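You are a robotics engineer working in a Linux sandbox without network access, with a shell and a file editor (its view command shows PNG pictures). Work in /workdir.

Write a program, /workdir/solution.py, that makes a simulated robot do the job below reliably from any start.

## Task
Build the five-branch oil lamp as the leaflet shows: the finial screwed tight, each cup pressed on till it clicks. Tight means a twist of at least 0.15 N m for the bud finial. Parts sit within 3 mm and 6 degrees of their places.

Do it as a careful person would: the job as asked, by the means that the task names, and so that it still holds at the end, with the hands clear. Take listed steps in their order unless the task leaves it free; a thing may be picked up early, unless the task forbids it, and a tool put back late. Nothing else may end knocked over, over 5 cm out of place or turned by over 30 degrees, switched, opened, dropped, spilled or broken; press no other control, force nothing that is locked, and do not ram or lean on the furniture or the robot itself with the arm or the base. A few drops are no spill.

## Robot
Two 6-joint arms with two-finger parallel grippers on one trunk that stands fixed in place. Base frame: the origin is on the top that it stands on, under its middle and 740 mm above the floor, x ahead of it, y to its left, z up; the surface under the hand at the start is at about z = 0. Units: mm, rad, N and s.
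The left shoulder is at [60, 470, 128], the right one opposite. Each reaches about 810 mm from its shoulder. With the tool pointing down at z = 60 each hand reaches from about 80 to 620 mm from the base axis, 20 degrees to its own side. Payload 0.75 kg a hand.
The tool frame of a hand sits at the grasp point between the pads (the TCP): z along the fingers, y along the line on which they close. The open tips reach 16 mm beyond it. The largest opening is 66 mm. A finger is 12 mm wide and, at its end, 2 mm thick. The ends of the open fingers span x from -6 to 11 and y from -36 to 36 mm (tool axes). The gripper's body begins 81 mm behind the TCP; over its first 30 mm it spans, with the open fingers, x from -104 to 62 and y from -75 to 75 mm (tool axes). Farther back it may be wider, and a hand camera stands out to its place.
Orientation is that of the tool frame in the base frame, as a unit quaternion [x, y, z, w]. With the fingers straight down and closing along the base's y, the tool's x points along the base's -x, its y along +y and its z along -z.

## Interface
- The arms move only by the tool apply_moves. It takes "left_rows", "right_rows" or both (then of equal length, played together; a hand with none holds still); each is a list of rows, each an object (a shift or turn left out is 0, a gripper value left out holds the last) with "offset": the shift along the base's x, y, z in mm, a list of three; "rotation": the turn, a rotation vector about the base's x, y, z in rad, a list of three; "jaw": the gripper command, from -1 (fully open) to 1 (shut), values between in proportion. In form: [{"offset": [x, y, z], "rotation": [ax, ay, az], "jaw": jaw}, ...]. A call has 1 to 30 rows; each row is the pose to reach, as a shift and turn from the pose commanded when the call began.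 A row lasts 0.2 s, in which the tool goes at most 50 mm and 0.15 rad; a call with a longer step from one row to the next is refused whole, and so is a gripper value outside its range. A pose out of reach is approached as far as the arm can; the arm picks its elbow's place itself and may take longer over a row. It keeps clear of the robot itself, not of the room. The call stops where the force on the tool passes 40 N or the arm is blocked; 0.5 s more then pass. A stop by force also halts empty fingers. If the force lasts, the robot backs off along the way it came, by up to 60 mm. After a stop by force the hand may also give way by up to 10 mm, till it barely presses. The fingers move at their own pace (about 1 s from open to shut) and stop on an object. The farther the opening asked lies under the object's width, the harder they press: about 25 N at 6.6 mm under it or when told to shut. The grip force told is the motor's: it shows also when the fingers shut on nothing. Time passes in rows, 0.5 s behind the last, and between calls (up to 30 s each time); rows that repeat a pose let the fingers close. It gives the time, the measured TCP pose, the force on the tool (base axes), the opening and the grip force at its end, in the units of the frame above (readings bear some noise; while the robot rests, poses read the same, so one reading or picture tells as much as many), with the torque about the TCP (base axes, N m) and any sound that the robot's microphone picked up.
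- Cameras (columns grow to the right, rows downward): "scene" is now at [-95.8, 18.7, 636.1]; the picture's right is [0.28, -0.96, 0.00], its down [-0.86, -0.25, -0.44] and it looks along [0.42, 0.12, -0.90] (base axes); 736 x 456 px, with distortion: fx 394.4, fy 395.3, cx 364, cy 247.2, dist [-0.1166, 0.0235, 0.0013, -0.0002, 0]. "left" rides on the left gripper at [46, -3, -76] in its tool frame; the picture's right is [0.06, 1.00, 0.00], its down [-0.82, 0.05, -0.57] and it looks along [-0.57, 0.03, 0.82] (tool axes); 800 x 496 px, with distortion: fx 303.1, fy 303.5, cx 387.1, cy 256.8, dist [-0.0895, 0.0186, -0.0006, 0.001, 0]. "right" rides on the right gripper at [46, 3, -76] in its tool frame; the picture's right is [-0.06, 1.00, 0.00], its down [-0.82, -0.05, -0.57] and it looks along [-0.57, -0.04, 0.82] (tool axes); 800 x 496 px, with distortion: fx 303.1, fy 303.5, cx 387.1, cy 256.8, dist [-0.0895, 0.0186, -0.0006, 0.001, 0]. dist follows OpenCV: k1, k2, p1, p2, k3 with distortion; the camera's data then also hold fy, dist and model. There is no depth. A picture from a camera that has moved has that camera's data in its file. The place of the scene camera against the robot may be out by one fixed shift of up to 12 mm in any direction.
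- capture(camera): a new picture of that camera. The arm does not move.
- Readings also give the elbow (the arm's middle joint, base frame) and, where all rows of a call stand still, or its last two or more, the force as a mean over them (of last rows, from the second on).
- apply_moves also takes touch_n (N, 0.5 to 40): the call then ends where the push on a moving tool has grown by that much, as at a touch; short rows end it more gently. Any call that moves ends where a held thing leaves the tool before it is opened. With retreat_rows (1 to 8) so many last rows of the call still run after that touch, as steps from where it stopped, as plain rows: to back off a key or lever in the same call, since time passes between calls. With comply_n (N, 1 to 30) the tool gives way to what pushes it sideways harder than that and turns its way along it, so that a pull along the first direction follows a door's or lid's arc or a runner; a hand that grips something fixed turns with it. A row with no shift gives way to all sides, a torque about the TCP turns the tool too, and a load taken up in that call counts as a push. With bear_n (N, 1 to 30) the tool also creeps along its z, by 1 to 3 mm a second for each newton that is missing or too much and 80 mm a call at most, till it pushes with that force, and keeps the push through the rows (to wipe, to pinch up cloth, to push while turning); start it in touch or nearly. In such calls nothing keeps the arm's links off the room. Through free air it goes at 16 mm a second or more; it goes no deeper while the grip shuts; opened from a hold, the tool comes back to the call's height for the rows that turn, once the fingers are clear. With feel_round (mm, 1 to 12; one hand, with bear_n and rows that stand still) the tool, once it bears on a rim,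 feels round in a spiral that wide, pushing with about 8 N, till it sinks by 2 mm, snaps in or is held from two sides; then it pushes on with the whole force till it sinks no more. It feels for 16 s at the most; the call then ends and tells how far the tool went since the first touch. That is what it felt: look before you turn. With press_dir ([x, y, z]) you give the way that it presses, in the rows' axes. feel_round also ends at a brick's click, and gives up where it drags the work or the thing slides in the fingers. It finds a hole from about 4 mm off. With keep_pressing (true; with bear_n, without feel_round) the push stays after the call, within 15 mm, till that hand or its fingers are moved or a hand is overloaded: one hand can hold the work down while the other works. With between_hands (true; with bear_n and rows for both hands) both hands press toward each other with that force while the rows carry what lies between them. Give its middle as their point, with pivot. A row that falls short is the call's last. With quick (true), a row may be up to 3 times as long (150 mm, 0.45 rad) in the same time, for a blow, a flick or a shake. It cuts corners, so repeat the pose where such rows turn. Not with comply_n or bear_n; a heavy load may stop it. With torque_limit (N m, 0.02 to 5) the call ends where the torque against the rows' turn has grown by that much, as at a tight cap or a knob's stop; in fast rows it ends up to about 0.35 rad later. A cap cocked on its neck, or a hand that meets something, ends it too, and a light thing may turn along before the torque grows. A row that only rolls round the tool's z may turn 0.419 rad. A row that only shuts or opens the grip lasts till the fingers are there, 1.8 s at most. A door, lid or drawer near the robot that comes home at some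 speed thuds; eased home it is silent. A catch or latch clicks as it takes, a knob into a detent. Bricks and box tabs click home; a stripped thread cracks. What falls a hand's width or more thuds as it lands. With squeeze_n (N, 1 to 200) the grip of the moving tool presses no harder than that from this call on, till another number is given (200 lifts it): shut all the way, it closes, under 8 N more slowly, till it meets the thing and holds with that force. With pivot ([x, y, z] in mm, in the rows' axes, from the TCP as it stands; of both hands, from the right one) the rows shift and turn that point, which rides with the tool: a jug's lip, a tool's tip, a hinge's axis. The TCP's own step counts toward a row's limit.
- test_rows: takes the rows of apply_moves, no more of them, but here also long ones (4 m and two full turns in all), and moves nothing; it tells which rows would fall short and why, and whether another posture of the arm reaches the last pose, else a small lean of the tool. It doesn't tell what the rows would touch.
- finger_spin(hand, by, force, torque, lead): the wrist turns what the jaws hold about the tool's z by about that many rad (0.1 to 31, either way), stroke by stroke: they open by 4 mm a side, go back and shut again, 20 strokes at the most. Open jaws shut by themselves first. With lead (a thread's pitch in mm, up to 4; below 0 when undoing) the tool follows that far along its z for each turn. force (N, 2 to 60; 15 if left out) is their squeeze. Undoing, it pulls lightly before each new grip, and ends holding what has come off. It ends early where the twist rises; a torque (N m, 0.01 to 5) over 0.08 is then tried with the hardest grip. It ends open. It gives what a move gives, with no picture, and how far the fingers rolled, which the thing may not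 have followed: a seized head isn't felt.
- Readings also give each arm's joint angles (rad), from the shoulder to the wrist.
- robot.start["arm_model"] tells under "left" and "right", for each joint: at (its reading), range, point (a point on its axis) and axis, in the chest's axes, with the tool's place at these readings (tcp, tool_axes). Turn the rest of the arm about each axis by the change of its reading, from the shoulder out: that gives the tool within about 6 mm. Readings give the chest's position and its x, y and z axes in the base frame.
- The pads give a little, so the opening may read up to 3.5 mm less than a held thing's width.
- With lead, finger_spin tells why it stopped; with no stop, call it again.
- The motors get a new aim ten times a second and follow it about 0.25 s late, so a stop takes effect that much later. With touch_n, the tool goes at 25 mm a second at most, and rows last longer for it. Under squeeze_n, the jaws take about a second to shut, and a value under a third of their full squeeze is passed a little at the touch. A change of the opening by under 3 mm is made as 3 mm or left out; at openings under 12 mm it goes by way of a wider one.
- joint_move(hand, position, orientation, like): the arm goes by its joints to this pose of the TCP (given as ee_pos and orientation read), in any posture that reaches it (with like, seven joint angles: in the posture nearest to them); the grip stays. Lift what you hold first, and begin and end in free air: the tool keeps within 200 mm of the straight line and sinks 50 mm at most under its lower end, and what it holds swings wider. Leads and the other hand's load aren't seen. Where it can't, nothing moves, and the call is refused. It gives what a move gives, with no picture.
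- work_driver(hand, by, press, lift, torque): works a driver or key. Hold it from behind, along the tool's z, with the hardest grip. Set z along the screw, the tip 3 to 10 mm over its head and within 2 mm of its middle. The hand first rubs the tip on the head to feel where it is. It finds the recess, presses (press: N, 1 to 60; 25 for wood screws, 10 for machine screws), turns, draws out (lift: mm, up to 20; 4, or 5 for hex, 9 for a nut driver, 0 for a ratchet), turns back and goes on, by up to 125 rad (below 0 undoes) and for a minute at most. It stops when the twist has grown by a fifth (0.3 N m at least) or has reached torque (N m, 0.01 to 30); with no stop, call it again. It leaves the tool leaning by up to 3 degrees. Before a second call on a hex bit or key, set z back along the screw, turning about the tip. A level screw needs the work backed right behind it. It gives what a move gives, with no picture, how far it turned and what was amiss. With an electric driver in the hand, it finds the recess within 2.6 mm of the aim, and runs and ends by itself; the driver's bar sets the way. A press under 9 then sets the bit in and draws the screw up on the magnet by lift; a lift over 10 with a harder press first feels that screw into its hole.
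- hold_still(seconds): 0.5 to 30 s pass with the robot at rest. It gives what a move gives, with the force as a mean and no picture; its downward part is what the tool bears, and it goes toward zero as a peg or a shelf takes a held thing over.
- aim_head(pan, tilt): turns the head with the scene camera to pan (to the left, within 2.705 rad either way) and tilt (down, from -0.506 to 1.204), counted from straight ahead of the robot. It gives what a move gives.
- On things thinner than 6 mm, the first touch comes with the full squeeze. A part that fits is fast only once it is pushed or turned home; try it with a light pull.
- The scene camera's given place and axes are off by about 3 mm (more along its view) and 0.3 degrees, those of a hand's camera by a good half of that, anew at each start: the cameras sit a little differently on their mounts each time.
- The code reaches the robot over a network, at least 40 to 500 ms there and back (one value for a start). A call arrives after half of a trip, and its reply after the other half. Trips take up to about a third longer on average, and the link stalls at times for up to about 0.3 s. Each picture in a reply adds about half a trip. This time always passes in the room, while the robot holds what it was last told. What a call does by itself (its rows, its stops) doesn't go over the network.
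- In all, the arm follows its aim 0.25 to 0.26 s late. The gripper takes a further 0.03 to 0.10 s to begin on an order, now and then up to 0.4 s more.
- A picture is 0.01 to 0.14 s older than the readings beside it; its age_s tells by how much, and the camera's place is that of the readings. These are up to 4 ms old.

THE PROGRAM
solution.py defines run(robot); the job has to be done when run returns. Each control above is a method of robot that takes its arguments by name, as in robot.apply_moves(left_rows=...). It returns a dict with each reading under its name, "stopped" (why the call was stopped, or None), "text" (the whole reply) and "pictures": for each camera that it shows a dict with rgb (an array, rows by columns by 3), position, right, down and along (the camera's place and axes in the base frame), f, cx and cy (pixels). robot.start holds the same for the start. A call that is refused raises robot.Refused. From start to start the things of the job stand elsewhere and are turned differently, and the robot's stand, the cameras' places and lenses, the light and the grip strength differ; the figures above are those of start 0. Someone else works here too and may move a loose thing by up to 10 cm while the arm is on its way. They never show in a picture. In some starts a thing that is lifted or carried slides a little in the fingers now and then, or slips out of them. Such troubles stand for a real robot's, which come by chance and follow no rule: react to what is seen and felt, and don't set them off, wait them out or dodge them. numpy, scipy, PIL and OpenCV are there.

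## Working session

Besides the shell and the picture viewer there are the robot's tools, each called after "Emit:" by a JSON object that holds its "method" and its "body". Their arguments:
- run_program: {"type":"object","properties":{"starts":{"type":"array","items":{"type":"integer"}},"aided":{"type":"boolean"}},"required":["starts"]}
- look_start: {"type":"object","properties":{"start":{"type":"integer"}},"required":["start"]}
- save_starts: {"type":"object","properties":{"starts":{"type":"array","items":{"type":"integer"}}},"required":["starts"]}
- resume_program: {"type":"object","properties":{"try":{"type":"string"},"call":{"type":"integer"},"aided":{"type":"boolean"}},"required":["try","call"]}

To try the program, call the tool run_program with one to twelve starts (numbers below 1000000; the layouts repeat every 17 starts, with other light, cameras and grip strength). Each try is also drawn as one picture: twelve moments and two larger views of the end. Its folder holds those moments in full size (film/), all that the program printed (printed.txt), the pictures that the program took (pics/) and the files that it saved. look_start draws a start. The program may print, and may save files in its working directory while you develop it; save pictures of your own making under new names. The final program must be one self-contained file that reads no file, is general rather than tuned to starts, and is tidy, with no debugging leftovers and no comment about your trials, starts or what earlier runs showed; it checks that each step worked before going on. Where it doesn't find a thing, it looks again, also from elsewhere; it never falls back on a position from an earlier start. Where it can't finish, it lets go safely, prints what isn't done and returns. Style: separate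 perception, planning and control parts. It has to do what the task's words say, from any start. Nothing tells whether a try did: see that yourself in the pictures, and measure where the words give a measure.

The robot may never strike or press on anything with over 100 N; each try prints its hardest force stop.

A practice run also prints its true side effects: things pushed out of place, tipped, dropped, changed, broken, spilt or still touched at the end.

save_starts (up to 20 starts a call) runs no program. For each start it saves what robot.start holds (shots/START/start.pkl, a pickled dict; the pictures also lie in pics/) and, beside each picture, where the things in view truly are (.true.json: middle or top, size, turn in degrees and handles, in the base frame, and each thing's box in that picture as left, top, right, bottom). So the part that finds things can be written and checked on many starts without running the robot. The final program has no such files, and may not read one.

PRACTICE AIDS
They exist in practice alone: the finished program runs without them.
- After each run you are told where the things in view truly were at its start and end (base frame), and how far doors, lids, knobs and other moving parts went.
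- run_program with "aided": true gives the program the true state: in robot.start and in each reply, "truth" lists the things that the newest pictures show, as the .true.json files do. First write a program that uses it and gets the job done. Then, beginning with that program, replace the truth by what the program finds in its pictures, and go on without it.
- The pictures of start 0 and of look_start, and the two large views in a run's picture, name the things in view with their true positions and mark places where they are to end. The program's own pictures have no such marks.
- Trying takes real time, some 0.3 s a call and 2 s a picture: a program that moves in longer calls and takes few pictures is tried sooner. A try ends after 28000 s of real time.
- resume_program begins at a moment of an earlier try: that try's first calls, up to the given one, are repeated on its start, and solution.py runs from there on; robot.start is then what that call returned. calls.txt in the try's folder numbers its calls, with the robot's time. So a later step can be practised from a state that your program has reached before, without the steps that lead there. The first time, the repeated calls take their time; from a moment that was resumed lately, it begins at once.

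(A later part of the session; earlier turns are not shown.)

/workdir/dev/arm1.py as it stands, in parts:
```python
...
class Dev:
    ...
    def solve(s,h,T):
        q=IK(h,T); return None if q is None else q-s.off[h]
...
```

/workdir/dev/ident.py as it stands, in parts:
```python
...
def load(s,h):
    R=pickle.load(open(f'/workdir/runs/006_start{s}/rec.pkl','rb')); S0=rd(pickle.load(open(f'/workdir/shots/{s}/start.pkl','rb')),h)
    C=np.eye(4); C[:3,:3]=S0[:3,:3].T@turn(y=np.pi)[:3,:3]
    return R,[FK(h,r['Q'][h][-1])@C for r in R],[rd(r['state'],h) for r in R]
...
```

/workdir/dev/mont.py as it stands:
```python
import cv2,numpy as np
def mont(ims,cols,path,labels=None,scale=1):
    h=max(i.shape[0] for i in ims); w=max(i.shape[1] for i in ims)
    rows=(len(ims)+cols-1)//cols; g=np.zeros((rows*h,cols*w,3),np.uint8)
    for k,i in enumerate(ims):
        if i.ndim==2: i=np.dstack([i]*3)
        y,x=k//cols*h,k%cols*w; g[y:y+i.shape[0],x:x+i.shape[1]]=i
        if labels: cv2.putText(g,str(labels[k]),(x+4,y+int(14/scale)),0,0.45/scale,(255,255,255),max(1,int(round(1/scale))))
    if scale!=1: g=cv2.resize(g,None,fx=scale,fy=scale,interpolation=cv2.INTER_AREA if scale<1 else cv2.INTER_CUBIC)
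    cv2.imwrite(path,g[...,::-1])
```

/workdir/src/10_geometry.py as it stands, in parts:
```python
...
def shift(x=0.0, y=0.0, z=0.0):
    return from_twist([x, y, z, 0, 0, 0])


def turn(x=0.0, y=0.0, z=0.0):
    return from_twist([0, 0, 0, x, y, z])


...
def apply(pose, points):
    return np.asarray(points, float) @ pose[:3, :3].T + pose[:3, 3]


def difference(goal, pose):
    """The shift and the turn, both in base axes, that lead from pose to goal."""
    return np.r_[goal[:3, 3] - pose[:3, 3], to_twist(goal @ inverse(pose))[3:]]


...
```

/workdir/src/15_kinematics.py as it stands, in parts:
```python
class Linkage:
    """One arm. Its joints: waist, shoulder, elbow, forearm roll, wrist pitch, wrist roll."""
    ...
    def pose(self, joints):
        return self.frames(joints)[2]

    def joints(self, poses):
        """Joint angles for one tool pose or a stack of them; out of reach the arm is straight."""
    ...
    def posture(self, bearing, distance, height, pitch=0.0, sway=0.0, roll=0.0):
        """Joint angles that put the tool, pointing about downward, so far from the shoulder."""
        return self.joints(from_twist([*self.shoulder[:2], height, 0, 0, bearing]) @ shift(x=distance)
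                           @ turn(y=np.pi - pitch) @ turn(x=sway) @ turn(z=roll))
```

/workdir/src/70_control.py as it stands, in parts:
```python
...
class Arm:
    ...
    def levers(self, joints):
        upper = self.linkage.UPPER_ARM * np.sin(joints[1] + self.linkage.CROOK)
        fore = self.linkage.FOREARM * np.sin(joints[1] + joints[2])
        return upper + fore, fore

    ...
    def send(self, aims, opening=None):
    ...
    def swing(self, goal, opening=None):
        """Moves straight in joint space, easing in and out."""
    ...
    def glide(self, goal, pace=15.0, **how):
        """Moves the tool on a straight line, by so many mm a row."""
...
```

Emit:
{"method": "run_program", "body": {"starts": [6], "aided": true}}

```text
start 6: the program ran to its end; ended at 486 s after 322 calls; force stops 0; side effects: none; picture: runs/022_start6/film.png
truly, at the start (base frame, mm): lamp foot middle [200.0, -12.0, 100.0], turned 55.0 degrees; bulb stem middle [503.0, 254.0, 22.0], turned 129.0 degrees; five-hole hub middle [491.0, 103.0, 16.0], turned -92.0 degrees; banded stem middle [317.0, -132.0, 26.0], turned -136.0 degrees; top bowl middle [353.0, -202.0, 11.0], turned 13.0 degrees; scroll branch middle [374.0, 145.0, 14.0], turned -28.0 degrees; scroll branch middle [164.0, 133.0, 14.0], turned 141.0 degrees; scroll branch middle [280.0, 355.0, 8.0], turned -176.0 degrees; scroll branch middle [343.0, 8.0, 14.0], turned -124.0 degrees; scroll branch middle [209.0, 234.0, 14.0], turned -129.0 degrees; bud finial middle [186.0, -161.0, 26.0], turned 12.0 degrees; wick cup middle [395.0, -87.0, 13.0], turned 165.0 degrees; wick cup middle [389.0, -320.0, 13.0], turned -147.0 degrees; wick cup middle [448.0, -14.0, 13.0], turned 81.0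 degrees; wick cup middle [229.0, -322.0, 13.0], turned 139.0 degrees; wick cup middle [470.0, -365.0, 13.0], turned -177.0 degrees
truly, at the end (base frame, mm): lamp foot middle [200.0, -12.0, 100.0], turned 55.0 degrees; bulb stem middle [503.0, 254.0, 22.0], turned 129.0 degrees; five-hole hub middle [491.0, 103.0, 16.0], turned -92.0 degrees; banded stem middle [317.0, -132.0, 26.0], turned -136.0 degrees; top bowl middle [353.0, -202.0, 11.0], turned 13.0 degrees; scroll branch middle [374.0, 145.0, 14.0], turned -28.0 degrees; scroll branch middle [164.0, 133.0, 14.0], turned 141.0 degrees; scroll branch middle [280.0, 355.0, 8.0], turned -176.0 degrees; scroll branch middle [343.0, 8.0, 14.0], turned -124.0 degrees; scroll branch middle [209.0, 234.0, 14.0], turned -129.0 degrees; bud finial middle [186.0, -161.0, 26.0], turned 12.0 degrees; wick cup middle [395.0, -87.0, 13.0], turned 165.0 degrees; wick cup middle [389.0, -320.0, 13.0], turned -147.0 degrees; wick cup middle [448.0, -14.0, 13.0], turned 81.0 degrees; wick cup middle [229.0, -322.0, 13.0], turned 139.0 degrees; wick cup middle [470.0, -365.0, 13.0], turned -177.0 degrees
-0.5  2. ] 
relax 1 [-0.   0.1 -0.6] [-0.2  0.1 -0.8] [-0.4  0.1 -0.8] [-0.7  0.1 -0.3] 
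sink [-0.51 -0.99 -1.1 ] [ 4.5 -1.9  4.4]
sink [-0.51 -0.99 -2.7 ] [ 1.3 -0.9  4. ]
sink [ 0.59  0.51 -0.1 ] [ 3.1 -1.3  5.6]
sink [0.49 0.51 3.9 ] [11.9 -3.5  5.2]
sink [-0.11 -0.99  1.2 ] [ 4.2 -0.9 -1.2]
sink [-0.41 -0.69 -0.8 ] [14.  -4.6  5.7]
sink [-0.51 -0.49 -0.9 ] [13.4 -4.5  5.1]
sink [0.19 0.61 2.7 ] [15.3 -4.7  4.8]
sink [0.89 1.11 5.2 ] [15.8 -5.5  5.1]
sink [2.29 1.71 1.6 ] [-7.8  2.6 -4. ]
==== swing [ 2.5  1.1 -5.4 -2.  12.   6. ]
0.0008 d [ 2.21  2.67 -5.83] -> 2.16/3.27 0.73/2.47 1.12/1.67 0.52/0.07 0.30/-0.23 rot 4.9
0.0008 d [-2.94 -0.5   4.33] -> 0.87/-0.07 2.72/-0.27 1.46/-1.47 1.38/0.43 0.74/1.53 rot 2.0
0.0008 d [  5.12 -10.48 -22.72] -> 0.97/-2.22 0.57/0.58 0.43/0.58 0.84/0.48 0.91/1.28 rot 4.9
0.0008 d [-3.6   8.4  22.39] -> 1.43/2.69 0.92/-0.41 2.01/-2.01 1.62/-0.41 0.81/0.69 rot 5.7
0.0008 d [ 0.84 -4.    3.19] -> 0.40/0.39 0.98/-0.61 1.47/-0.61 1.39/0.19 1.16/0.09 rot 8.2
0.002 d [ 0.42  3.09 -2.78] -> 0.28/-0.38 0.14/-0.18 1.69/1.22 0.87/0.32 1.12/-0.28 rot 4.9
0.002 d [-8.8   1.95 -3.23] -> 1.25/0.77 0.30/1.07 0.56/-0.23 1.25/-0.53 0.72/-0.93 rot 8.2
0.002 d [11.34 -2.84  4.43] -> 2.16/-1.07 2.54/-1.37 0.54/1.43 0.78/0.43 0.78/0.03 rot 4.9
0.002 d [-0.81  1.14 -1.58] -> 1.10/-0.38 0.18/-0.18 0.37/0.22 0.33/0.32 0.10/0.12 rot 7.5
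0.002 d [2.3  4.17 3.36] -> 1.74/2.36 0.79/-1.44 1.01/-0.84 1.50/-0.64 1.29/0.16 rot 3.5
1 d [-3.11 -3.36 -4.42] -> 0.46/0.28 0.40/0.38 0.29/0.28 0.29/0.28 0.77/-0.02 rot 4.9
1 d [-5.81 -1.04 -3.18] -> 1.08/1.42 0.46/1.02 1.82/-0.08 1.09/-1.38 0.41/-1.28 rot 6.6
1 d [-16.04   4.38  -6.73] -> 0.90/1.47 0.67/0.27 0.87/0.27 0.97/0.17 0.67/-0.23 rot 2.8
1 d [20.97 -5.04  8.57] -> 1.66/-5.23 1.20/-0.53 1.18/-0.63 1.06/0.77 0.53/0.57 rot 2.0
1 d [1.93 6.29 0.24] -> 0.37/0.24 0.65/-0.16 0.71/-0.36 0.76/-0.56 0.76/-0.36 rot 2.0
relax 0 [-0.2 -0.1 -0. ] [-0.4 -0.2 -0. ] [-0.8 -0.5 -0.1] [-1.2 -0.7  0.1] 
relax 0.5 [-0.1  0.  -0.2] [-0.3  0.  -0.1] [-0.2  0.  -0. ] [-0.2  0.1 -0. ] 
relax 1 [-0.3 -0.9 -0.2] [-0.3 -0.8  0. ] [-0.2 -0.8  0.1] [-0.3 -0.7  0.5] 
sink [-1.3  0.1 -1.4] [ 0.5  1.3 -4.5]
sink [-1.7  1.6 -1.9] [2.5 0.1 4. ]
sink [-0.8  0.5 -1.4] [ 1.1 -1.1  4.2]
sink [ 0.4 -0.8 -0.2] [ 0.6 -0.5  3.4]
sink [ 0.1 -0.9  0.5] [ 0.8 -0.1  4.9]
sink [-0.2 -1.  -0.1] [0.7 0.  4.6]
sink [-1.3  0.8  0.6] [1.3 0.8 4. ]
sink [-0.6  0.3  0. ] [-0.5  0.4  2.4]
sink [-0.2  0.6  0.3] [1.4 0.8 5.5]
sink [1.7 0.6 1.5] [1.9 0.5 4.4]
```

```bash
cd /workdir && head -62 runs/022_start6/printed.txt; grep -h -A14 "sink" runs/01[0-2]_start6/printed.txt | grep sink | head -40
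```

```text
[310.5 468.4 296.3] [-0.96 -9.89  5.25  2.25 -2.25  1.65]
[ 310.8 -471.1  290.5] [ 2.25 -9.1   5.03 -2.25  2.25  1.36]
==== swing [ 3.24 -0.88 -1.2   2.93 -3.38  4.7 ]
0.0008 d [ 3.37 -1.01 -0.56] -> 1.45/-0.36 0.84/3.14 0.46/0.14 0.41/-0.06 0.83/-0.06 rot 8.3
0.0008 d [-0.54 -2.02  0.75] -> 1.58/-1.75 1.70/0.55 2.16/3.55 0.38/-1.55 1.76/-4.25 rot 5.4
0.0008 d [ 20.9   16.43 -16.26] -> 0.48/-3.36 1.40/1.04 1.85/0.34 0.96/-5.86 0.51/-0.26 rot 2.9
0.0008 d [-21.33 -14.9   10.34] -> 1.44/5.54 0.77/0.94 1.15/-1.96 1.40/-3.36 0.30/-1.36 rot 6.9
0.0008 d [-8.06  0.05 -6.38] -> 1.44/2.82 1.28/-0.28 0.96/0.22 0.65/-0.68 1.16/0.12 rot 6.9
0.002 d [7.61 0.98 4.78] -> 2.29/-2.92 2.13/-1.22 0.65/-0.42 0.78/2.18 0.80/1.58 rot 10.8
0.002 d [3.09 5.09 1.39] -> 2.73/-0.91 1.08/0.99 0.36/0.69 0.11/0.59 0.15/-1.01 rot 0.8
0.002 d [ 18.74 -14.05   4.77] -> 1.10/-1.03 0.69/-5.13 2.29/6.57 0.67/2.97 0.60/-0.23 rot 3.0
0.002 d [-19.36  10.62  -6.24] -> 1.03/-0.54 1.46/-2.04 0.74/-1.84 0.45/-1.04 0.75/-3.44 rot 8.1
0.002 d [-3.95 -2.31 -1.82] -> 1.60/1.28 0.95/-0.02 1.31/-0.52 1.88/-2.42 0.53/-0.72 rot 2.9
1 d [ 3.03  2.02 -1.76] -> 0.67/4.34 0.47/-0.06 0.42/-0.76 0.61/-0.66 0.91/1.44 rot 7.3
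1 d [2.7  0.28 3.02] -> 2.10/1.02 1.02/0.32 0.92/0.22 1.21/0.02 1.21/0.02 rot 4.1
1 d [-12.97  -2.12  10.36] -> 3.51/13.16 2.32/1.26 1.29/-2.54 0.25/-1.44 0.29/-1.54 rot 6.4
1 d [ 11.23   0.97 -11.79] -> 6.29/-9.59 0.80/-0.79 1.10/-0.49 1.25/-0.39 1.46/2.81 rot 11.4
1 d [4.92 3.35 2.36] -> 1.45/-1.74 1.65/0.16 1.44/1.76 1.36/1.96 0.95/2.06 rot 7.3
relax 0 [-0.1 -0.2  0.1] [-0.2 -0.4  0.3] [-0.4 -0.6  0.5] [-0.5 -1.1  1.4] 
relax 0.5 [-0.3 -0.2  0. ] [-0.7 -0.7  1.1] [-0.5 -0.5  2.2] [-0.6 -0.7  3.1] 
relax 1 [-0.1  0.2  1.4] [-0.6 -0.3  2.8] [-0.7 -0.5  3.3] [-0.6 -0.6  3.8] 
sink [-0.86 -0.98  0.2 ] [-15.6  -8.4 -10.6]
sink [-1.06 -0.88 -0.6 ] [14.2  7.8  8.2]
sink [-0.96 -1.08  6.1 ] [17.6  8.9  8.5]
sink [0.84 0.22 0.2 ] [17.7  9.3  9.4]
sink [-0.16 -0.28  4.1 ] [1.7 1.4 1.4]
sink [0.64 1.12 0.5 ] [-7.5 -4.1 -6.3]
sink [ 2.04  0.72 -3.3 ] [17.4  8.9  8.6]
sink [-0.66 -0.28  5.3 ] [10.   6.3  5.8]
sink [ 0.74  0.42 -0.2 ] [-9.  -4.9 -7.4]
sink [-0.16  0.22 -1.9 ] [0.7 1.3 1.2]
==== swing [  3.29  -1.19   1.7   -1.75 -11.25   0.55]
0.0008 d [2.97 0.27 3.66] -> 0.33/0.66 1.03/-0.84 0.86/-1.14 1.21/-0.44 1.04/-0.74 rot 6.8
0.0008 d [ 8.39  4.37 -1.27] -> 2.36/2.03 2.29/1.13 1.03/2.03 0.99/0.53 0.60/-1.77 rot 6.5
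0.0008 d [-25.14  -4.76   6.65] -> 2.40/0.35 2.35/-0.35 0.97/-0.55 0.56/-0.15 1.15/-0.95 rot 4.7
0.0008 d [ 17.6   -0.4  -10.37] -> 1.64/-1.87 0.70/-0.07 0.90/0.03 0.92/-0.27 0.80/-1.17 rot 3.8
0.0008 d [ 3.37 -5.53 -4.25] -> 1.06/0.65 0.81/0.45 0.50/-0.65 0.43/-0.45 0.68/-0.55 rot 3.3
0.002 d [-3.65  3.04  3.84] -> 1.25/5.04 0.72/1.34 0.78/-0.26 0.22/-1.26 0.49/-1.46 rot 3.3
0.002 d [-1.2   2.82 -4.23] -> 0.58/0.07 0.18/-0.33 0.62/-1.43 0.46/-1.53 0.29/-1.43 rot 7.6
0.002 d [25.84 18.21  9.1 ] -> 2.79/-0.50 1.10/-0.60 0.10/0.80 0.10/0.70 0.79/-1.20 rot 3.1
0.002 d [-26.72 -19.54 -10.02] -> 2.84/3.18 0.60/0.88 2.09/1.08 0.69/-4.52 0.94/-2.02 rot 5.1
0.002 d [ 5.4  -2.06  4.59] -> 0.76/-1.51 1.01/-1.11 1.37/-1.81 0.42/5.69 0.30/3.49 rot 6.2
1 d [-5.63  1.75 -2.86] -> 0.16/-5.66 0.18/1.04 0.27/0.74 0.09/0.24 0.17/-0.26 rot 5.5
1 d [ 1.68  8.72 -0.45] -> 2.13/-0.95 0.44/-0.15 0.48/-0.25 0.74/0.25 0.74/-0.05 rot 3.6
1 d [ -9.41 -14.35 -17.17] -> 1.82/-1.87 1.59/0.13 1.68/-0.17 1.59/-0.77 1.66/-1.07 rot 2.6
1 d [ 8.81  4.74 15.88] -> 1.48/-13.82 1.00/-3.72 0.82/-0.42 1.36/3.28 1.03/1.78 rot 5.0
1 d [ 5.67 -4.31  7.96] -> 0.97/-0.54 1.00/-0.04 0.59/0.06 1.77/5.26 1.07/8.56 rot 11.2
relax 0 [-0.2 -0.1  0.1] [-0.4 -0.1  0.3] [-0.8 -0.3  0.5] [-1.3 -0.4  1.5] 
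relax 0.5 [ 0.4 -0.5 -0.7] [ 0.2 -0.7 -0.2] [ 0.3 -0.6  0.6] [-0.1 -0.5  2. ] 
relax 1 [-0.   0.1 -0.6] [-0.2  0.1 -0.8] [-0.4  0.1 -0.8] [-0.7  0.1 -0.3] 
sink [-0.51 -0.99 -1.1 ] [ 4.5 -1.9  4.4]
sink [-0.51 -0.99 -2.7 ] [ 1.3 -0.9  4. ]
sink [ 0.59  0.51 -0.1 ] [ 3.1 -1.3  5.6]
sink [0.49 0.51 3.9 ] [11.9 -3.5  5.2]
sink [-0.11 -0.99  1.2 ] [ 4.2 -0.9 -1.2]
sink [-0.41 -0.69 -0.8 ] [14.  -4.6  5.7]
sink [-0.51 -0.49 -0.9 ] [13.4 -4.5  5.1]
sink [0.19 0.61 2.7 ] [15.3 -4.7  4.8]
sink [0.89 1.11 5.2 ] [15.8 -5.5  5.1]
sink [2.29 1.71 1.6 ] [-7.8  2.6 -4. ]
==== swing [ 2.5  1.1 -5.4 -2.  12.   6. ]
0.0008 d [ 2.21  2.67 -5.83] -> 2.16/3.27 0.73/2.47 1.12/1.67 0.52/0.07 0.30/-0.23 rot 4.9
   sink [-0.13  1.41  5.66] [1.9 4.  2.1]
   sink [-0.12  1.9   1.76] [3.7 7.9 3.7]
   sink [-0.27  1.29 -0.22] [ 5.8 13.   6.9]
   sink [-0.12  1.32 -0.21] [ 4.4 12.5  7.3]
   sink [ 0.22  0.32 -1.23] [ 4.6 12.5  5.7]
   sink [-0.03 -0.6  -3.71] [ 5.1 11.3  5.3]
   sink [-0.03 -0.7  -3.71] [ 4.8 11.2  3.6]
   sink [-0.02 -0.8  -3.71] [4.4 9.7 3.1]
   sink [-0.02 -0.9  -3.7 ] [4.7 9.7 2.6]
   sink [-0.02 -1.   -3.6 ] [3.8 9.7 2.7]
   sink [ 0.08 -1.1  -3.6 ] [2.9 8.5 1.9]
   sink [ 0.23 -1.17 -3.6 ] [3.3 7.  2. ]
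   sink [ 0.23 -1.17 -3.5 ] [2.7 7.5 1.3]
   sink [ 0.23 -1.27 -3.4 ] [2.1 6.3 1.2]
   sink [ 0.23 -1.27 -3.3 ] [2.8 5.9 1.7]
   sink [ 0.13 -1.37 -3.19] [2.7 6.3 0.3]
   sink [26.24 69.02 91.19] [4.6 8.4 8.9]
    s.go(h,G(8),step=8,hold=2); s.measure(h,b,foot,place,'first',bodies=bodies); s.sink(h,b,place,-3 if b.shape is FINIAL else -5); s.measure(h,b,foot,place,'in',bodies=bodies)
  File "/workdir/dev/exp.py", line 57, in sink
   sink [ 6.6   7.47 22.17] [ 6.1  5.4 13.2]
   sink [ 2.28  4.54 19.12] [ 6.8 13.  14.6]
   sink [ 0.72  1.43 17.06] [ 7.2 13.3 14.9]
   sink [ 0.31  0.93 15.96] [ 7.7 12.6 15.8]
   sink [-3.42 -3.88  9.76] [0.5 1.8 1.7]
   sink [-3.4  -4.01  7.67] [-5.8 -9.6 -4.7]
   sink [-0.36 -2.21  8.03] [ -5.2 -14.6  -6.1]
   sink [ 0.28 -2.07  8.22] [ -5.  -15.2  -2. ]
   sink [ 1.21 -0.82  8.22] [ -5.7 -14.9  -1.3]
   sink [1.59 0.36 7.88] [ -2.2 -10.1   2.8]
   sink [2.41 2.02 7.25] [ 0.5 -4.1  7.4]
   sink [1.78 2.44 6.57] [ 3.2 -2.3 10.3]
   sink [0.4  1.45 5.26] [ 3.5 -0.1  9.7]
   sink [-0.73  0.37  1.53] [3.1 1.4 9. ]
   sink [-0.97  0.22  1.32] [3.5 0.7 7.9]
   sink [-0.97  0.12  1.22] [-0.3 -2.2  4.4]
```

```bash
cd /workdir && cat > solution.py <<'E'
import sys; sys.path.insert(0,'/workdir/dev')
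from core import *
def run(robot):
    rec=[]
    class Spy:
        start=robot.start
        def apply_moves(s,**k):
            s.last=robot.apply_moves(**k); return s.last
    spy=Spy()
    A={h:Arm(spy,h) for h in SHOULDERS}
    Arm.excess=lambda s:0
    for a in A.values():
        a.swing(a.joints-[0,.13,0,0,0,0]); a.swing(a.linkage.posture(0,250,290))
    a=A['right']; a.swing(a.linkage.posture(.3,470,240,0))
    def go(tag,aim,n=2):
        a.send([aim]*n); rec.append(dict(tag=tag,aim=aim,q=a.measured,f=a.force,m=a.torque,t=spy.last['clock'],mf=spy.last.get('right_mean force'),j=spy.last['right_joint angles']))
    base=a.aim.copy(); s=np.array([1,3,-1.5,1,-1,1])*1e-3
    for k in list(range(0,15))+list(range(15,-15,-1))+list(range(-15,1)): go('stair',base+k*s)
    for k in range(8): go('hold',base)
    for k in (3,6,9,12,15,15,15,15,12,9,6,3,0,-3,-6,-9,-12,-12,-12,-12): go('big',base+k*s)
    pickle.dump(rec,open('rec.pkl','wb'))
E
cat > dev/plot.py <<'E'
import numpy as np,cv2
COL=[(255,0,0),(0,150,0),(0,0,255),(200,120,0),(160,0,160),(0,150,150)]
def plot(curves,w=500,h=330,title=''):
    im=np.full((h,w,3),255,np.uint8); P=[np.c_[c] for c in curves]; A=np.concatenate(P); lo,hi=A.min(0),A.max(0)+1e-9
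    f=lambda p:np.int32((np.array([35,h-20])+(p-lo)/(hi-lo)*[w-45,-(h-40)]))
    for k in range(5):
        v=lo+(hi-lo)*k/4; u=f(v); cv2.line(im,(35,u[1]),(w,u[1]),(220,)*3); cv2.line(im,(u[0],0),(u[0],h-20),(220,)*3)
        cv2.putText(im,'%.3g'%v[1],(0,u[1]),0,.35,(0,0,0)); cv2.putText(im,'%.3g'%v[0],(u[0]-20,h-5),0,.35,(0,0,0))
    for i,p in enumerate(P):
        cv2.polylines(im,[f(p)],0,COL[i%6],1,cv2.LINE_AA)
        for u in f(p): cv2.circle(im,tuple(u),2,COL[i%6],-1)
    cv2.putText(im,title,(45,14),0,.45,(0,0,0)); return im
E
```

```text
(no output)
```

Emit:
{"method": "run_program", "body": {"starts": [6,1], "aided": true}}

```text
start 6: the program ran to its end; ended at 124 s after 94 calls; force stops 0; side effects: none; picture: runs/023_start6/film.png
truly, at the start (base frame, mm): lamp foot middle [200.0, -12.0, 100.0], turned 55.0 degrees; bulb stem middle [503.0, 254.0, 22.0], turned 129.0 degrees; five-hole hub middle [491.0, 103.0, 16.0], turned -92.0 degrees; banded stem middle [317.0, -132.0, 26.0], turned -136.0 degrees; top bowl middle [353.0, -202.0, 11.0], turned 13.0 degrees; scroll branch middle [374.0, 145.0, 14.0], turned -28.0 degrees; scroll branch middle [164.0, 133.0, 14.0], turned 141.0 degrees; scroll branch middle [280.0, 355.0, 8.0], turned -176.0 degrees; scroll branch middle [343.0, 8.0, 14.0], turned -124.0 degrees; scroll branch middle [209.0, 234.0, 14.0], turned -129.0 degrees; bud finial middle [186.0, -161.0, 26.0], turned 12.0 degrees; wick cup middle [395.0, -87.0, 13.0], turned 165.0 degrees; wick cup middle [389.0, -320.0, 13.0], turned -147.0 degrees; wick cup middle [448.0, -14.0, 13.0], turned 81.0 degrees; wick cup middle [229.0, -322.0, 13.0], turned 139.0 degrees; wick cup middle [470.0, -365.0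, 13.0], turned -177.0 degrees
truly, at the end (base frame, mm): lamp foot middle [200.0, -12.0, 100.0], turned 55.0 degrees; bulb stem middle [503.0, 254.0, 22.0], turned 129.0 degrees; five-hole hub middle [491.0, 103.0, 16.0], turned -92.0 degrees; banded stem middle [317.0, -132.0, 26.0], turned -136.0 degrees; top bowl middle [353.0, -202.0, 11.0], turned 13.0 degrees; scroll branch middle [374.0, 145.0, 14.0], turned -28.0 degrees; scroll branch middle [164.0, 133.0, 14.0], turned 141.0 degrees; scroll branch middle [280.0, 355.0, 8.0], turned -176.0 degrees; scroll branch middle [343.0, 8.0, 14.0], turned -124.0 degrees; scroll branch middle [209.0, 234.0, 14.0], turned -129.0 degrees; bud finial middle [186.0, -161.0, 26.0], turned 12.0 degrees; wick cup middle [395.0, -87.0, 13.0], turned 165.0 degrees; wick cup middle [389.0, -320.0, 13.0], turned -147.0 degrees; wick cup middle [448.0, -14.0, 13.0], turned 81.0 degrees; wick cup middle [229.0, -322.0, 13.0], turned 139.0 degrees; wick cup middle [470.0, -365.0, 13.0], turned -177.0 degrees

start 1: the program ran to its end; ended at 140 s after 94 calls; force stops 0; side effects: none; picture: runs/023_start1/film.png
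truly, at the start (base frame, mm): lamp foot middle [381.0, 67.0, 100.0], turned 107.0 degrees; bulb stem middle [238.0, 132.0, 22.0], turned 162.0 degrees; five-hole hub middle [467.0, 222.0, 16.0], turned -94.0 degrees; banded stem middle [536.0, 2.0, 26.0], turned -10.0 degrees; top bowl middle [97.0, 13.0, 11.0], turned 170.0 degrees; scroll branch middle [501.0, 561.0, 14.0], turned 21.0 degrees; scroll branch middle [199.0, 348.0, 14.0], turned -1.0 degrees; scroll branch middle [340.0, 640.0, 14.0], turned 27.0 degrees; scroll branch middle [364.0, 282.0, 14.0], turned -169.0 degrees; scroll branch middle [134.0, 145.0, 14.0], turned -88.0 degrees; bud finial middle [416.0, -149.0, 26.0], turned 75.0 degrees; wick cup middle [190.0, -231.0, 13.0], turned 37.0 degrees; wick cup middle [307.0, -280.0, 13.0], turned 29.0 degrees; wick cup middle [532.0, -200.0, 13.0], turned 89.0 degrees; wick cup middle [213.0, -58.0, 13.0], turned -29.0 degrees; wick cup middle [201.0, 47.0, 13.0], turned 86.0 degrees
truly, at the end (base frame, mm): lamp foot middle [381.0, 67.0, 100.0], turned 107.0 degrees; bulb stem middle [238.0, 132.0, 22.0], turned 162.0 degrees; five-hole hub middle [467.0, 222.0, 16.0], turned -94.0 degrees; banded stem middle [536.0, 2.0, 26.0], turned -10.0 degrees; top bowl middle [97.0, 13.0, 11.0], turned 170.0 degrees; scroll branch middle [501.0, 561.0, 14.0], turned 21.0 degrees; scroll branch middle [199.0, 348.0, 14.0], turned -1.0 degrees; scroll branch middle [340.0, 640.0, 14.0], turned 27.0 degrees; scroll branch middle [364.0, 282.0, 14.0], turned -169.0 degrees; scroll branch middle [134.0, 145.0, 14.0], turned -88.0 degrees; bud finial middle [416.0, -149.0, 26.0], turned 75.0 degrees; wick cup middle [190.0, -231.0, 13.0], turned 37.0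 degrees; wick cup middle [307.0, -280.0, 13.0], turned 29.0 degrees; wick cup middle [532.0, -200.0, 13.0], turned 89.0 degrees; wick cup middle [213.0, -58.0, 13.0], turned -29.0 degrees; wick cup middle [201.0, 47.0, 13.0], turned 86.0 degrees
```

```bash
cd /workdir && cat > dev/ident7.py <<'E'
from core import *
from plot import plot
L=Linkage(SHOULDERS['right'])
def jac(q): return np.array([difference(L.pose(q+1e-5*e),L.pose(q))/1e-5 for e in np.eye(6)]).T
ims=[]
for r in sys.argv[1:]:
    R=pickle.load(open(f'/workdir/runs/{r}/rec.pkl','rb')); A=np.array([x['aim'] for x in R]); Q=np.array([x['q'] for x in R]); t=np.array([x['t'] for x in R])
    tau=np.array([jac(x['q']).T@np.r_[x['f']/1000,x['m']] for x in R])
    for j in range(3): ims.append(plot([(t,(A[:,j]-A[0,j])*1e3),(t,(Q[:,j]-A[0,j]-(Q-A)[:,j].mean())*1e3)],title=f'{r} q{j}'))
    for j in range(3): ims.append(plot([(t,(A-Q)[:,j]*1e3),(t,-tau[:,j]*5)],title=f'lag, tau*5 q{j}'))
mont(ims,3,'/workdir/tmp/a.png')
E
cd dev && python ident7.py 023_start6 023_start1
```

```text
(no output)
```

View /workdir/tmp/a.png

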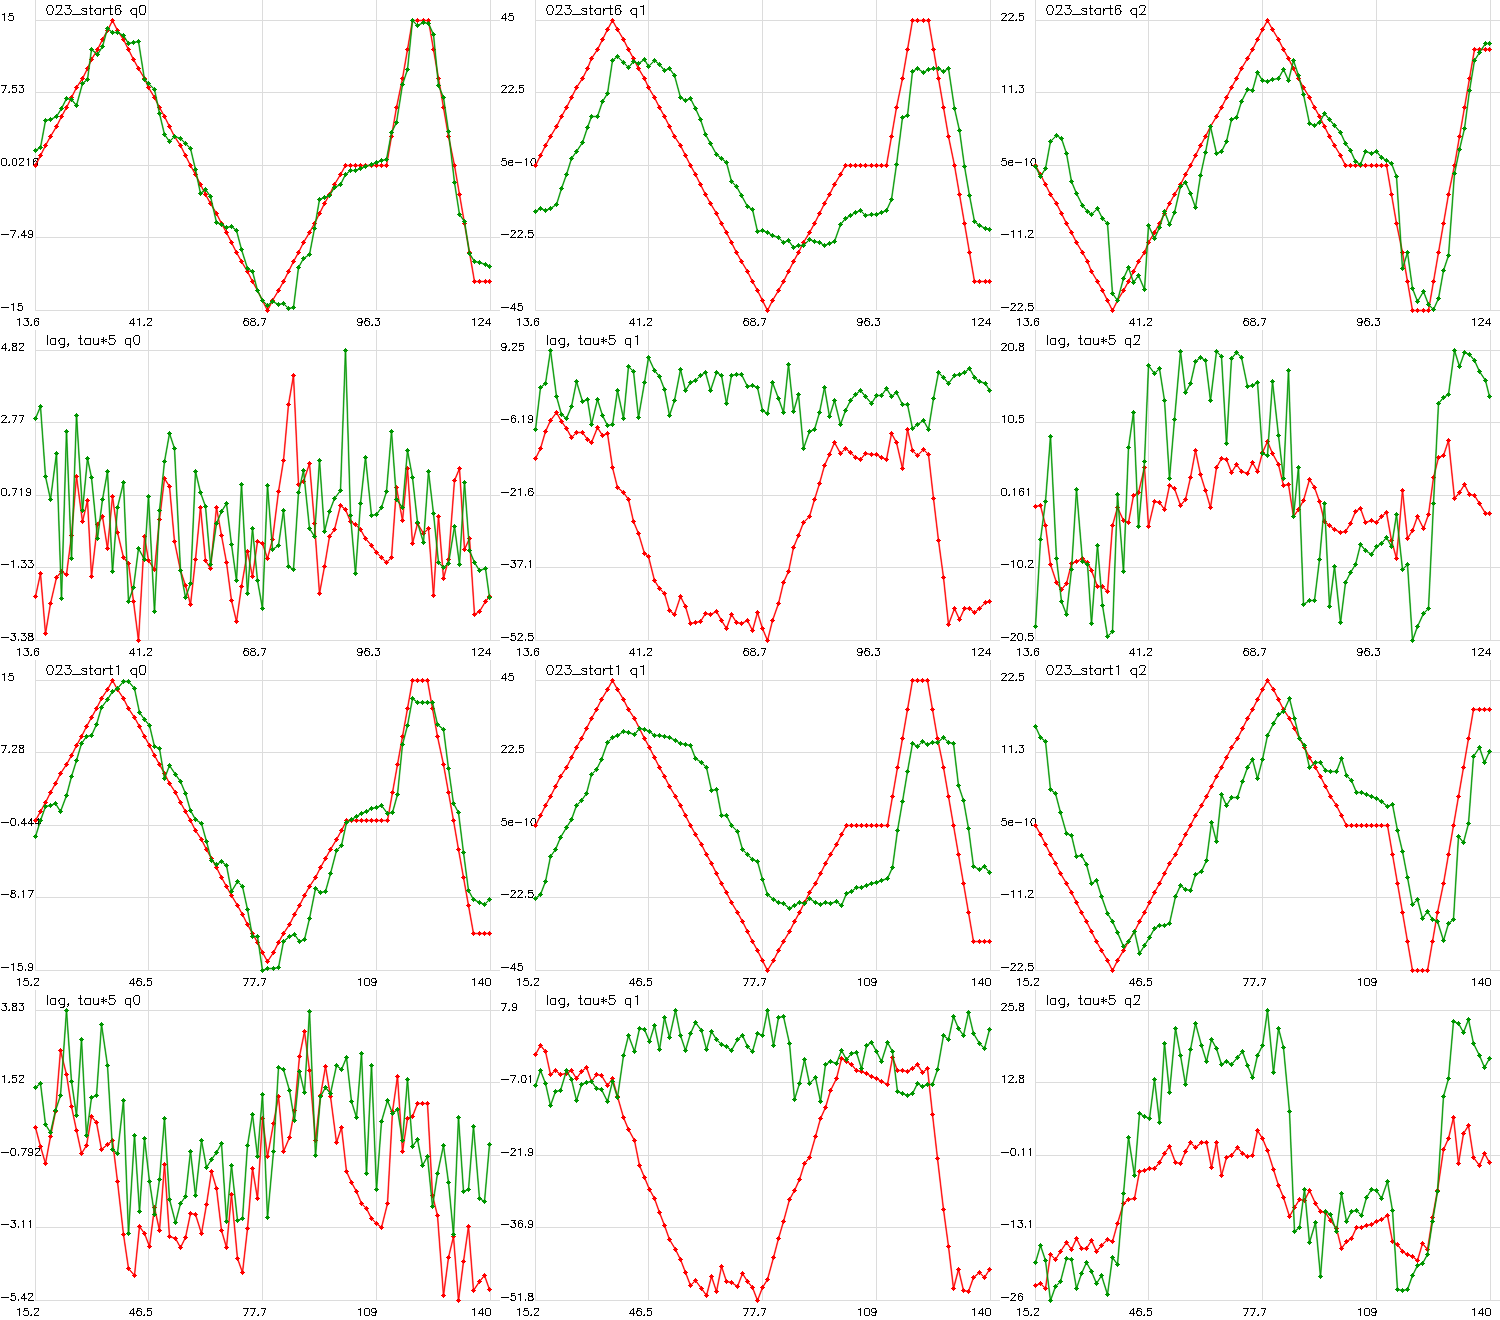

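```bash
cd /workdir && cat > dev/ident8.py <<'E'
from core import *
from plot import plot
L=Linkage(SHOULDERS['right'])
ims=[]
for r in sys.argv[1:]:
    R=pickle.load(open(f'/workdir/runs/{r}/rec.pkl','rb')); A=np.array([x['aim'] for x in R]); Q=np.array([x['q'] for x in R]); t=np.array([x['t'] for x in R]); J=np.array([np.delete(x['j'],2) for x in R])
    print((J-Q).std(0)*1e3)
    for j in (0,2,3,4,5): ims.append(plot([(t,(A-Q)[:,j]*1e3),(t,(A-J)[:,j]*1e3)],title=f'{r} lag q{j}'))
    D=np.array([apply(turn(z=-.3),(L.pose(a)-L.pose(q))[:3,3]) for a,q in zip(A,Q)])
    ims.append(plot([(t,D[:,k]-D[:,k].mean()) for k in range(2)],title='radial, tangential lag'))
mont(ims,3,'/workdir/tmp/a.png')
E
cd dev && python ident8.py 023_start6 023_start1
```

```text
[0.82 1.04 1.48 1.04 1.41 0.91]
[0.58 0.96 1.45 0.93 1.32 1.07]
```

View /workdir/tmp/a.png

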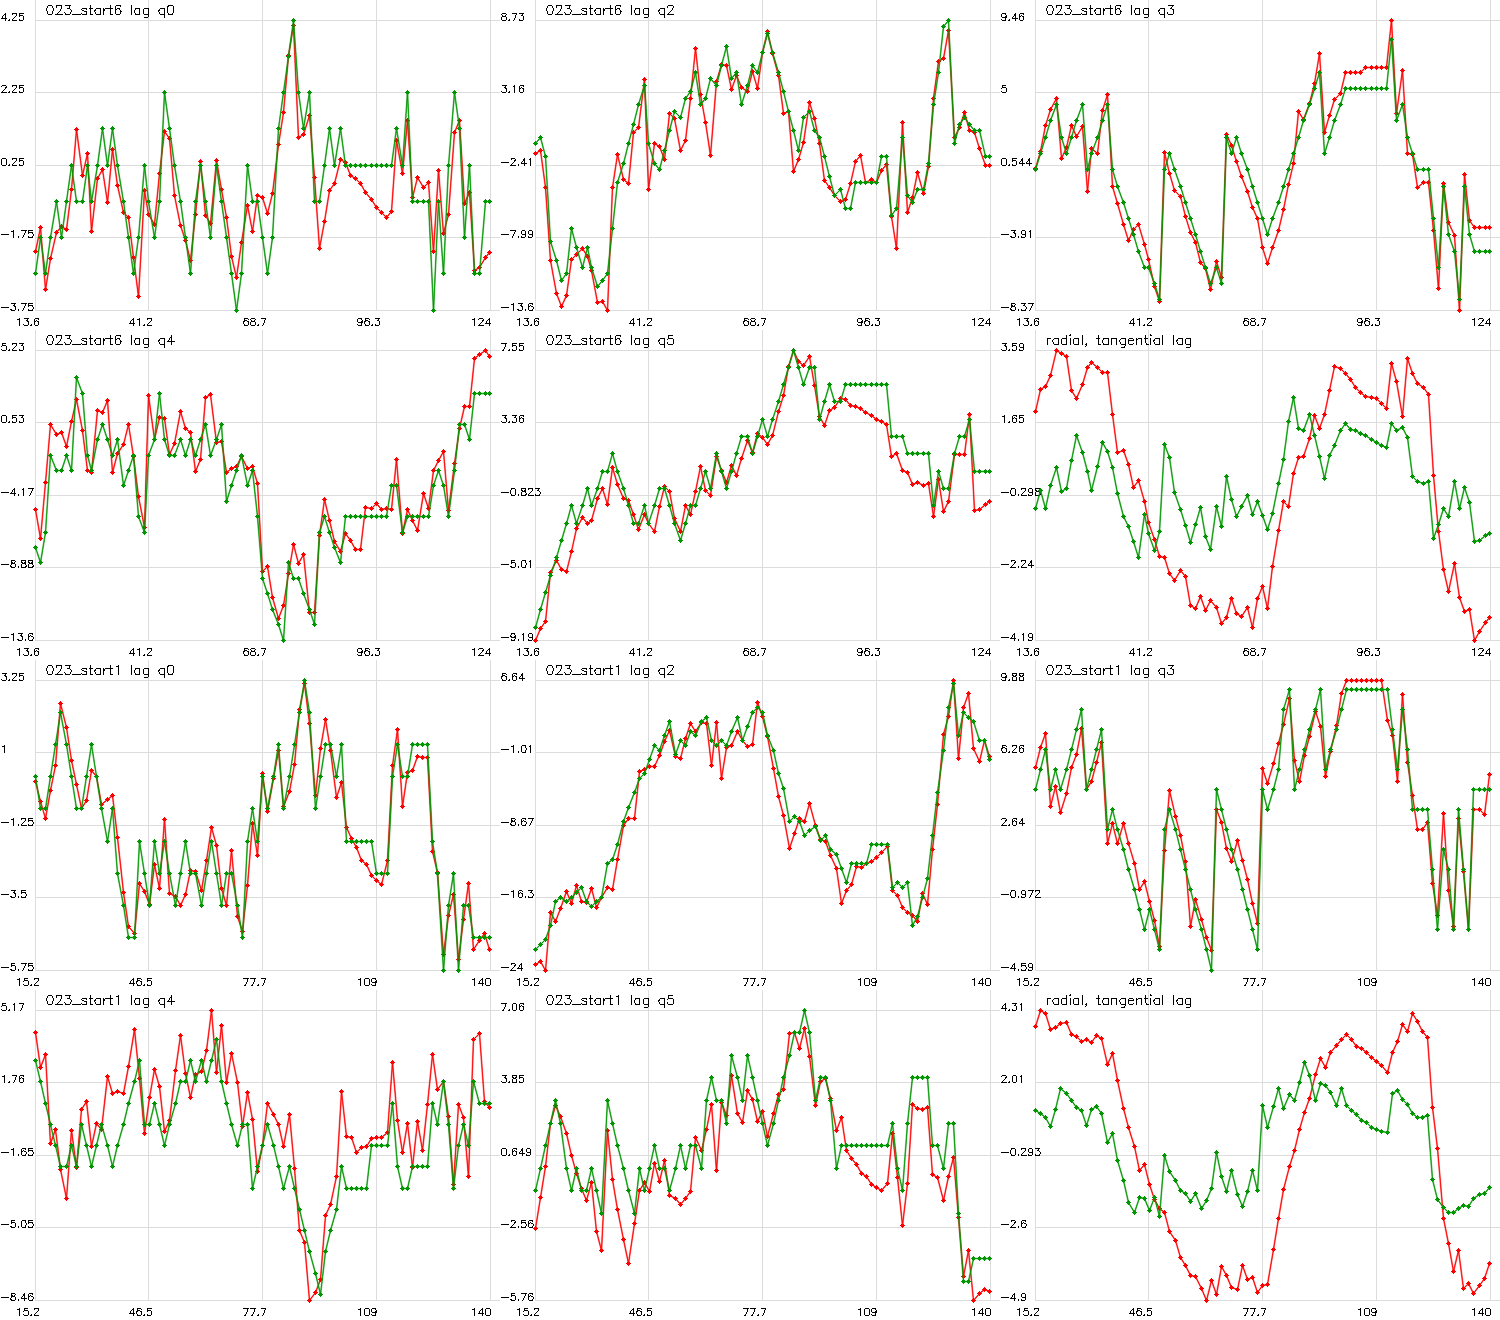

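```bash
cd /workdir && cat > solution.py <<'E'
import sys; sys.path.insert(0,'/workdir/dev')
from core import *
def run(robot):
    rec=[]
    Arm.friction=lambda s,q: 0.00085*np.array([1,5+.033*s.levers(q)[0],6,1,1,1])
    A={h:Arm(robot,h) for h in SHOULDERS}
    for a in A.values():
        a.swing(a.joints-[0,.13,0,0,0,0]); a.swing(a.linkage.posture(0,250,290))
    a=A['left']; L=a.linkage
    def jac(q): return np.array([difference(L.pose(q+1e-5*e),L.pose(q))/1e-5 for e in np.eye(6)]).T
    def dq(step,few):
        J=jac(a.joints)
        if not few: return np.linalg.solve(J,np.r_[step,0,0,0])
        d=np.zeros(6); d[[0,2,4]]=np.linalg.solve(J[:3,[0,2,4]],step); return d
    rng=np.random.default_rng(int(robot.start['left_ee_pos'][0]))
    for P in ((500,228,0,0),(540,235,.5,0),(480,125,.2,.45)):
        G0=L.pose(L.posture(.1,*P)); a.swing(L.joints(G0))
        for k in range(2):
            for mode in 'ABC':
                G=shift(*rng.normal(size=2)*2)@G0
                a.glide(shift(-10,40,15)@G); a.glide(shift(0,0,14)@G); E=[]
                for i in range(12):
                    e=difference(G,a.pose); E.append(e); dz=-2 if i>1 else 0
                    a.send([a.aim+dq([*.7*e[:2],0],mode!='A')+dq([0,0,dz],mode=='C')]*2)
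                rec.append((P,mode,np.array(E)))
    pickle.dump(rec,open('rec.pkl','wb'))
E
cat > dev/ident9.py <<'E'
from core import *
R=sum([pickle.load(open(f,'rb')) for f in glob.glob(f'/workdir/runs/{sys.argv[1]}_*/rec.pkl')],[])
for P in dict.fromkeys(r[0] for r in R):
    for m in dict.fromkeys(r[1] for r in R):
        E=np.array([r[2] for r in R if r[:2]==(P,m)]); rms=lambda x:np.sqrt((x**2).mean(0))
        print(P,m,'\n  rad',rms(E[...,0]),'\n  tan',rms(E[...,1]),'\n  dz ',np.diff(E[...,2]).mean(0),'sd',np.diff(E[...,2]).std(0).mean().round(2),'rot',(rms(norm(E[:,-1,3:],axis=1))*57.3).round(2))
E
```

```text
(no output)
```

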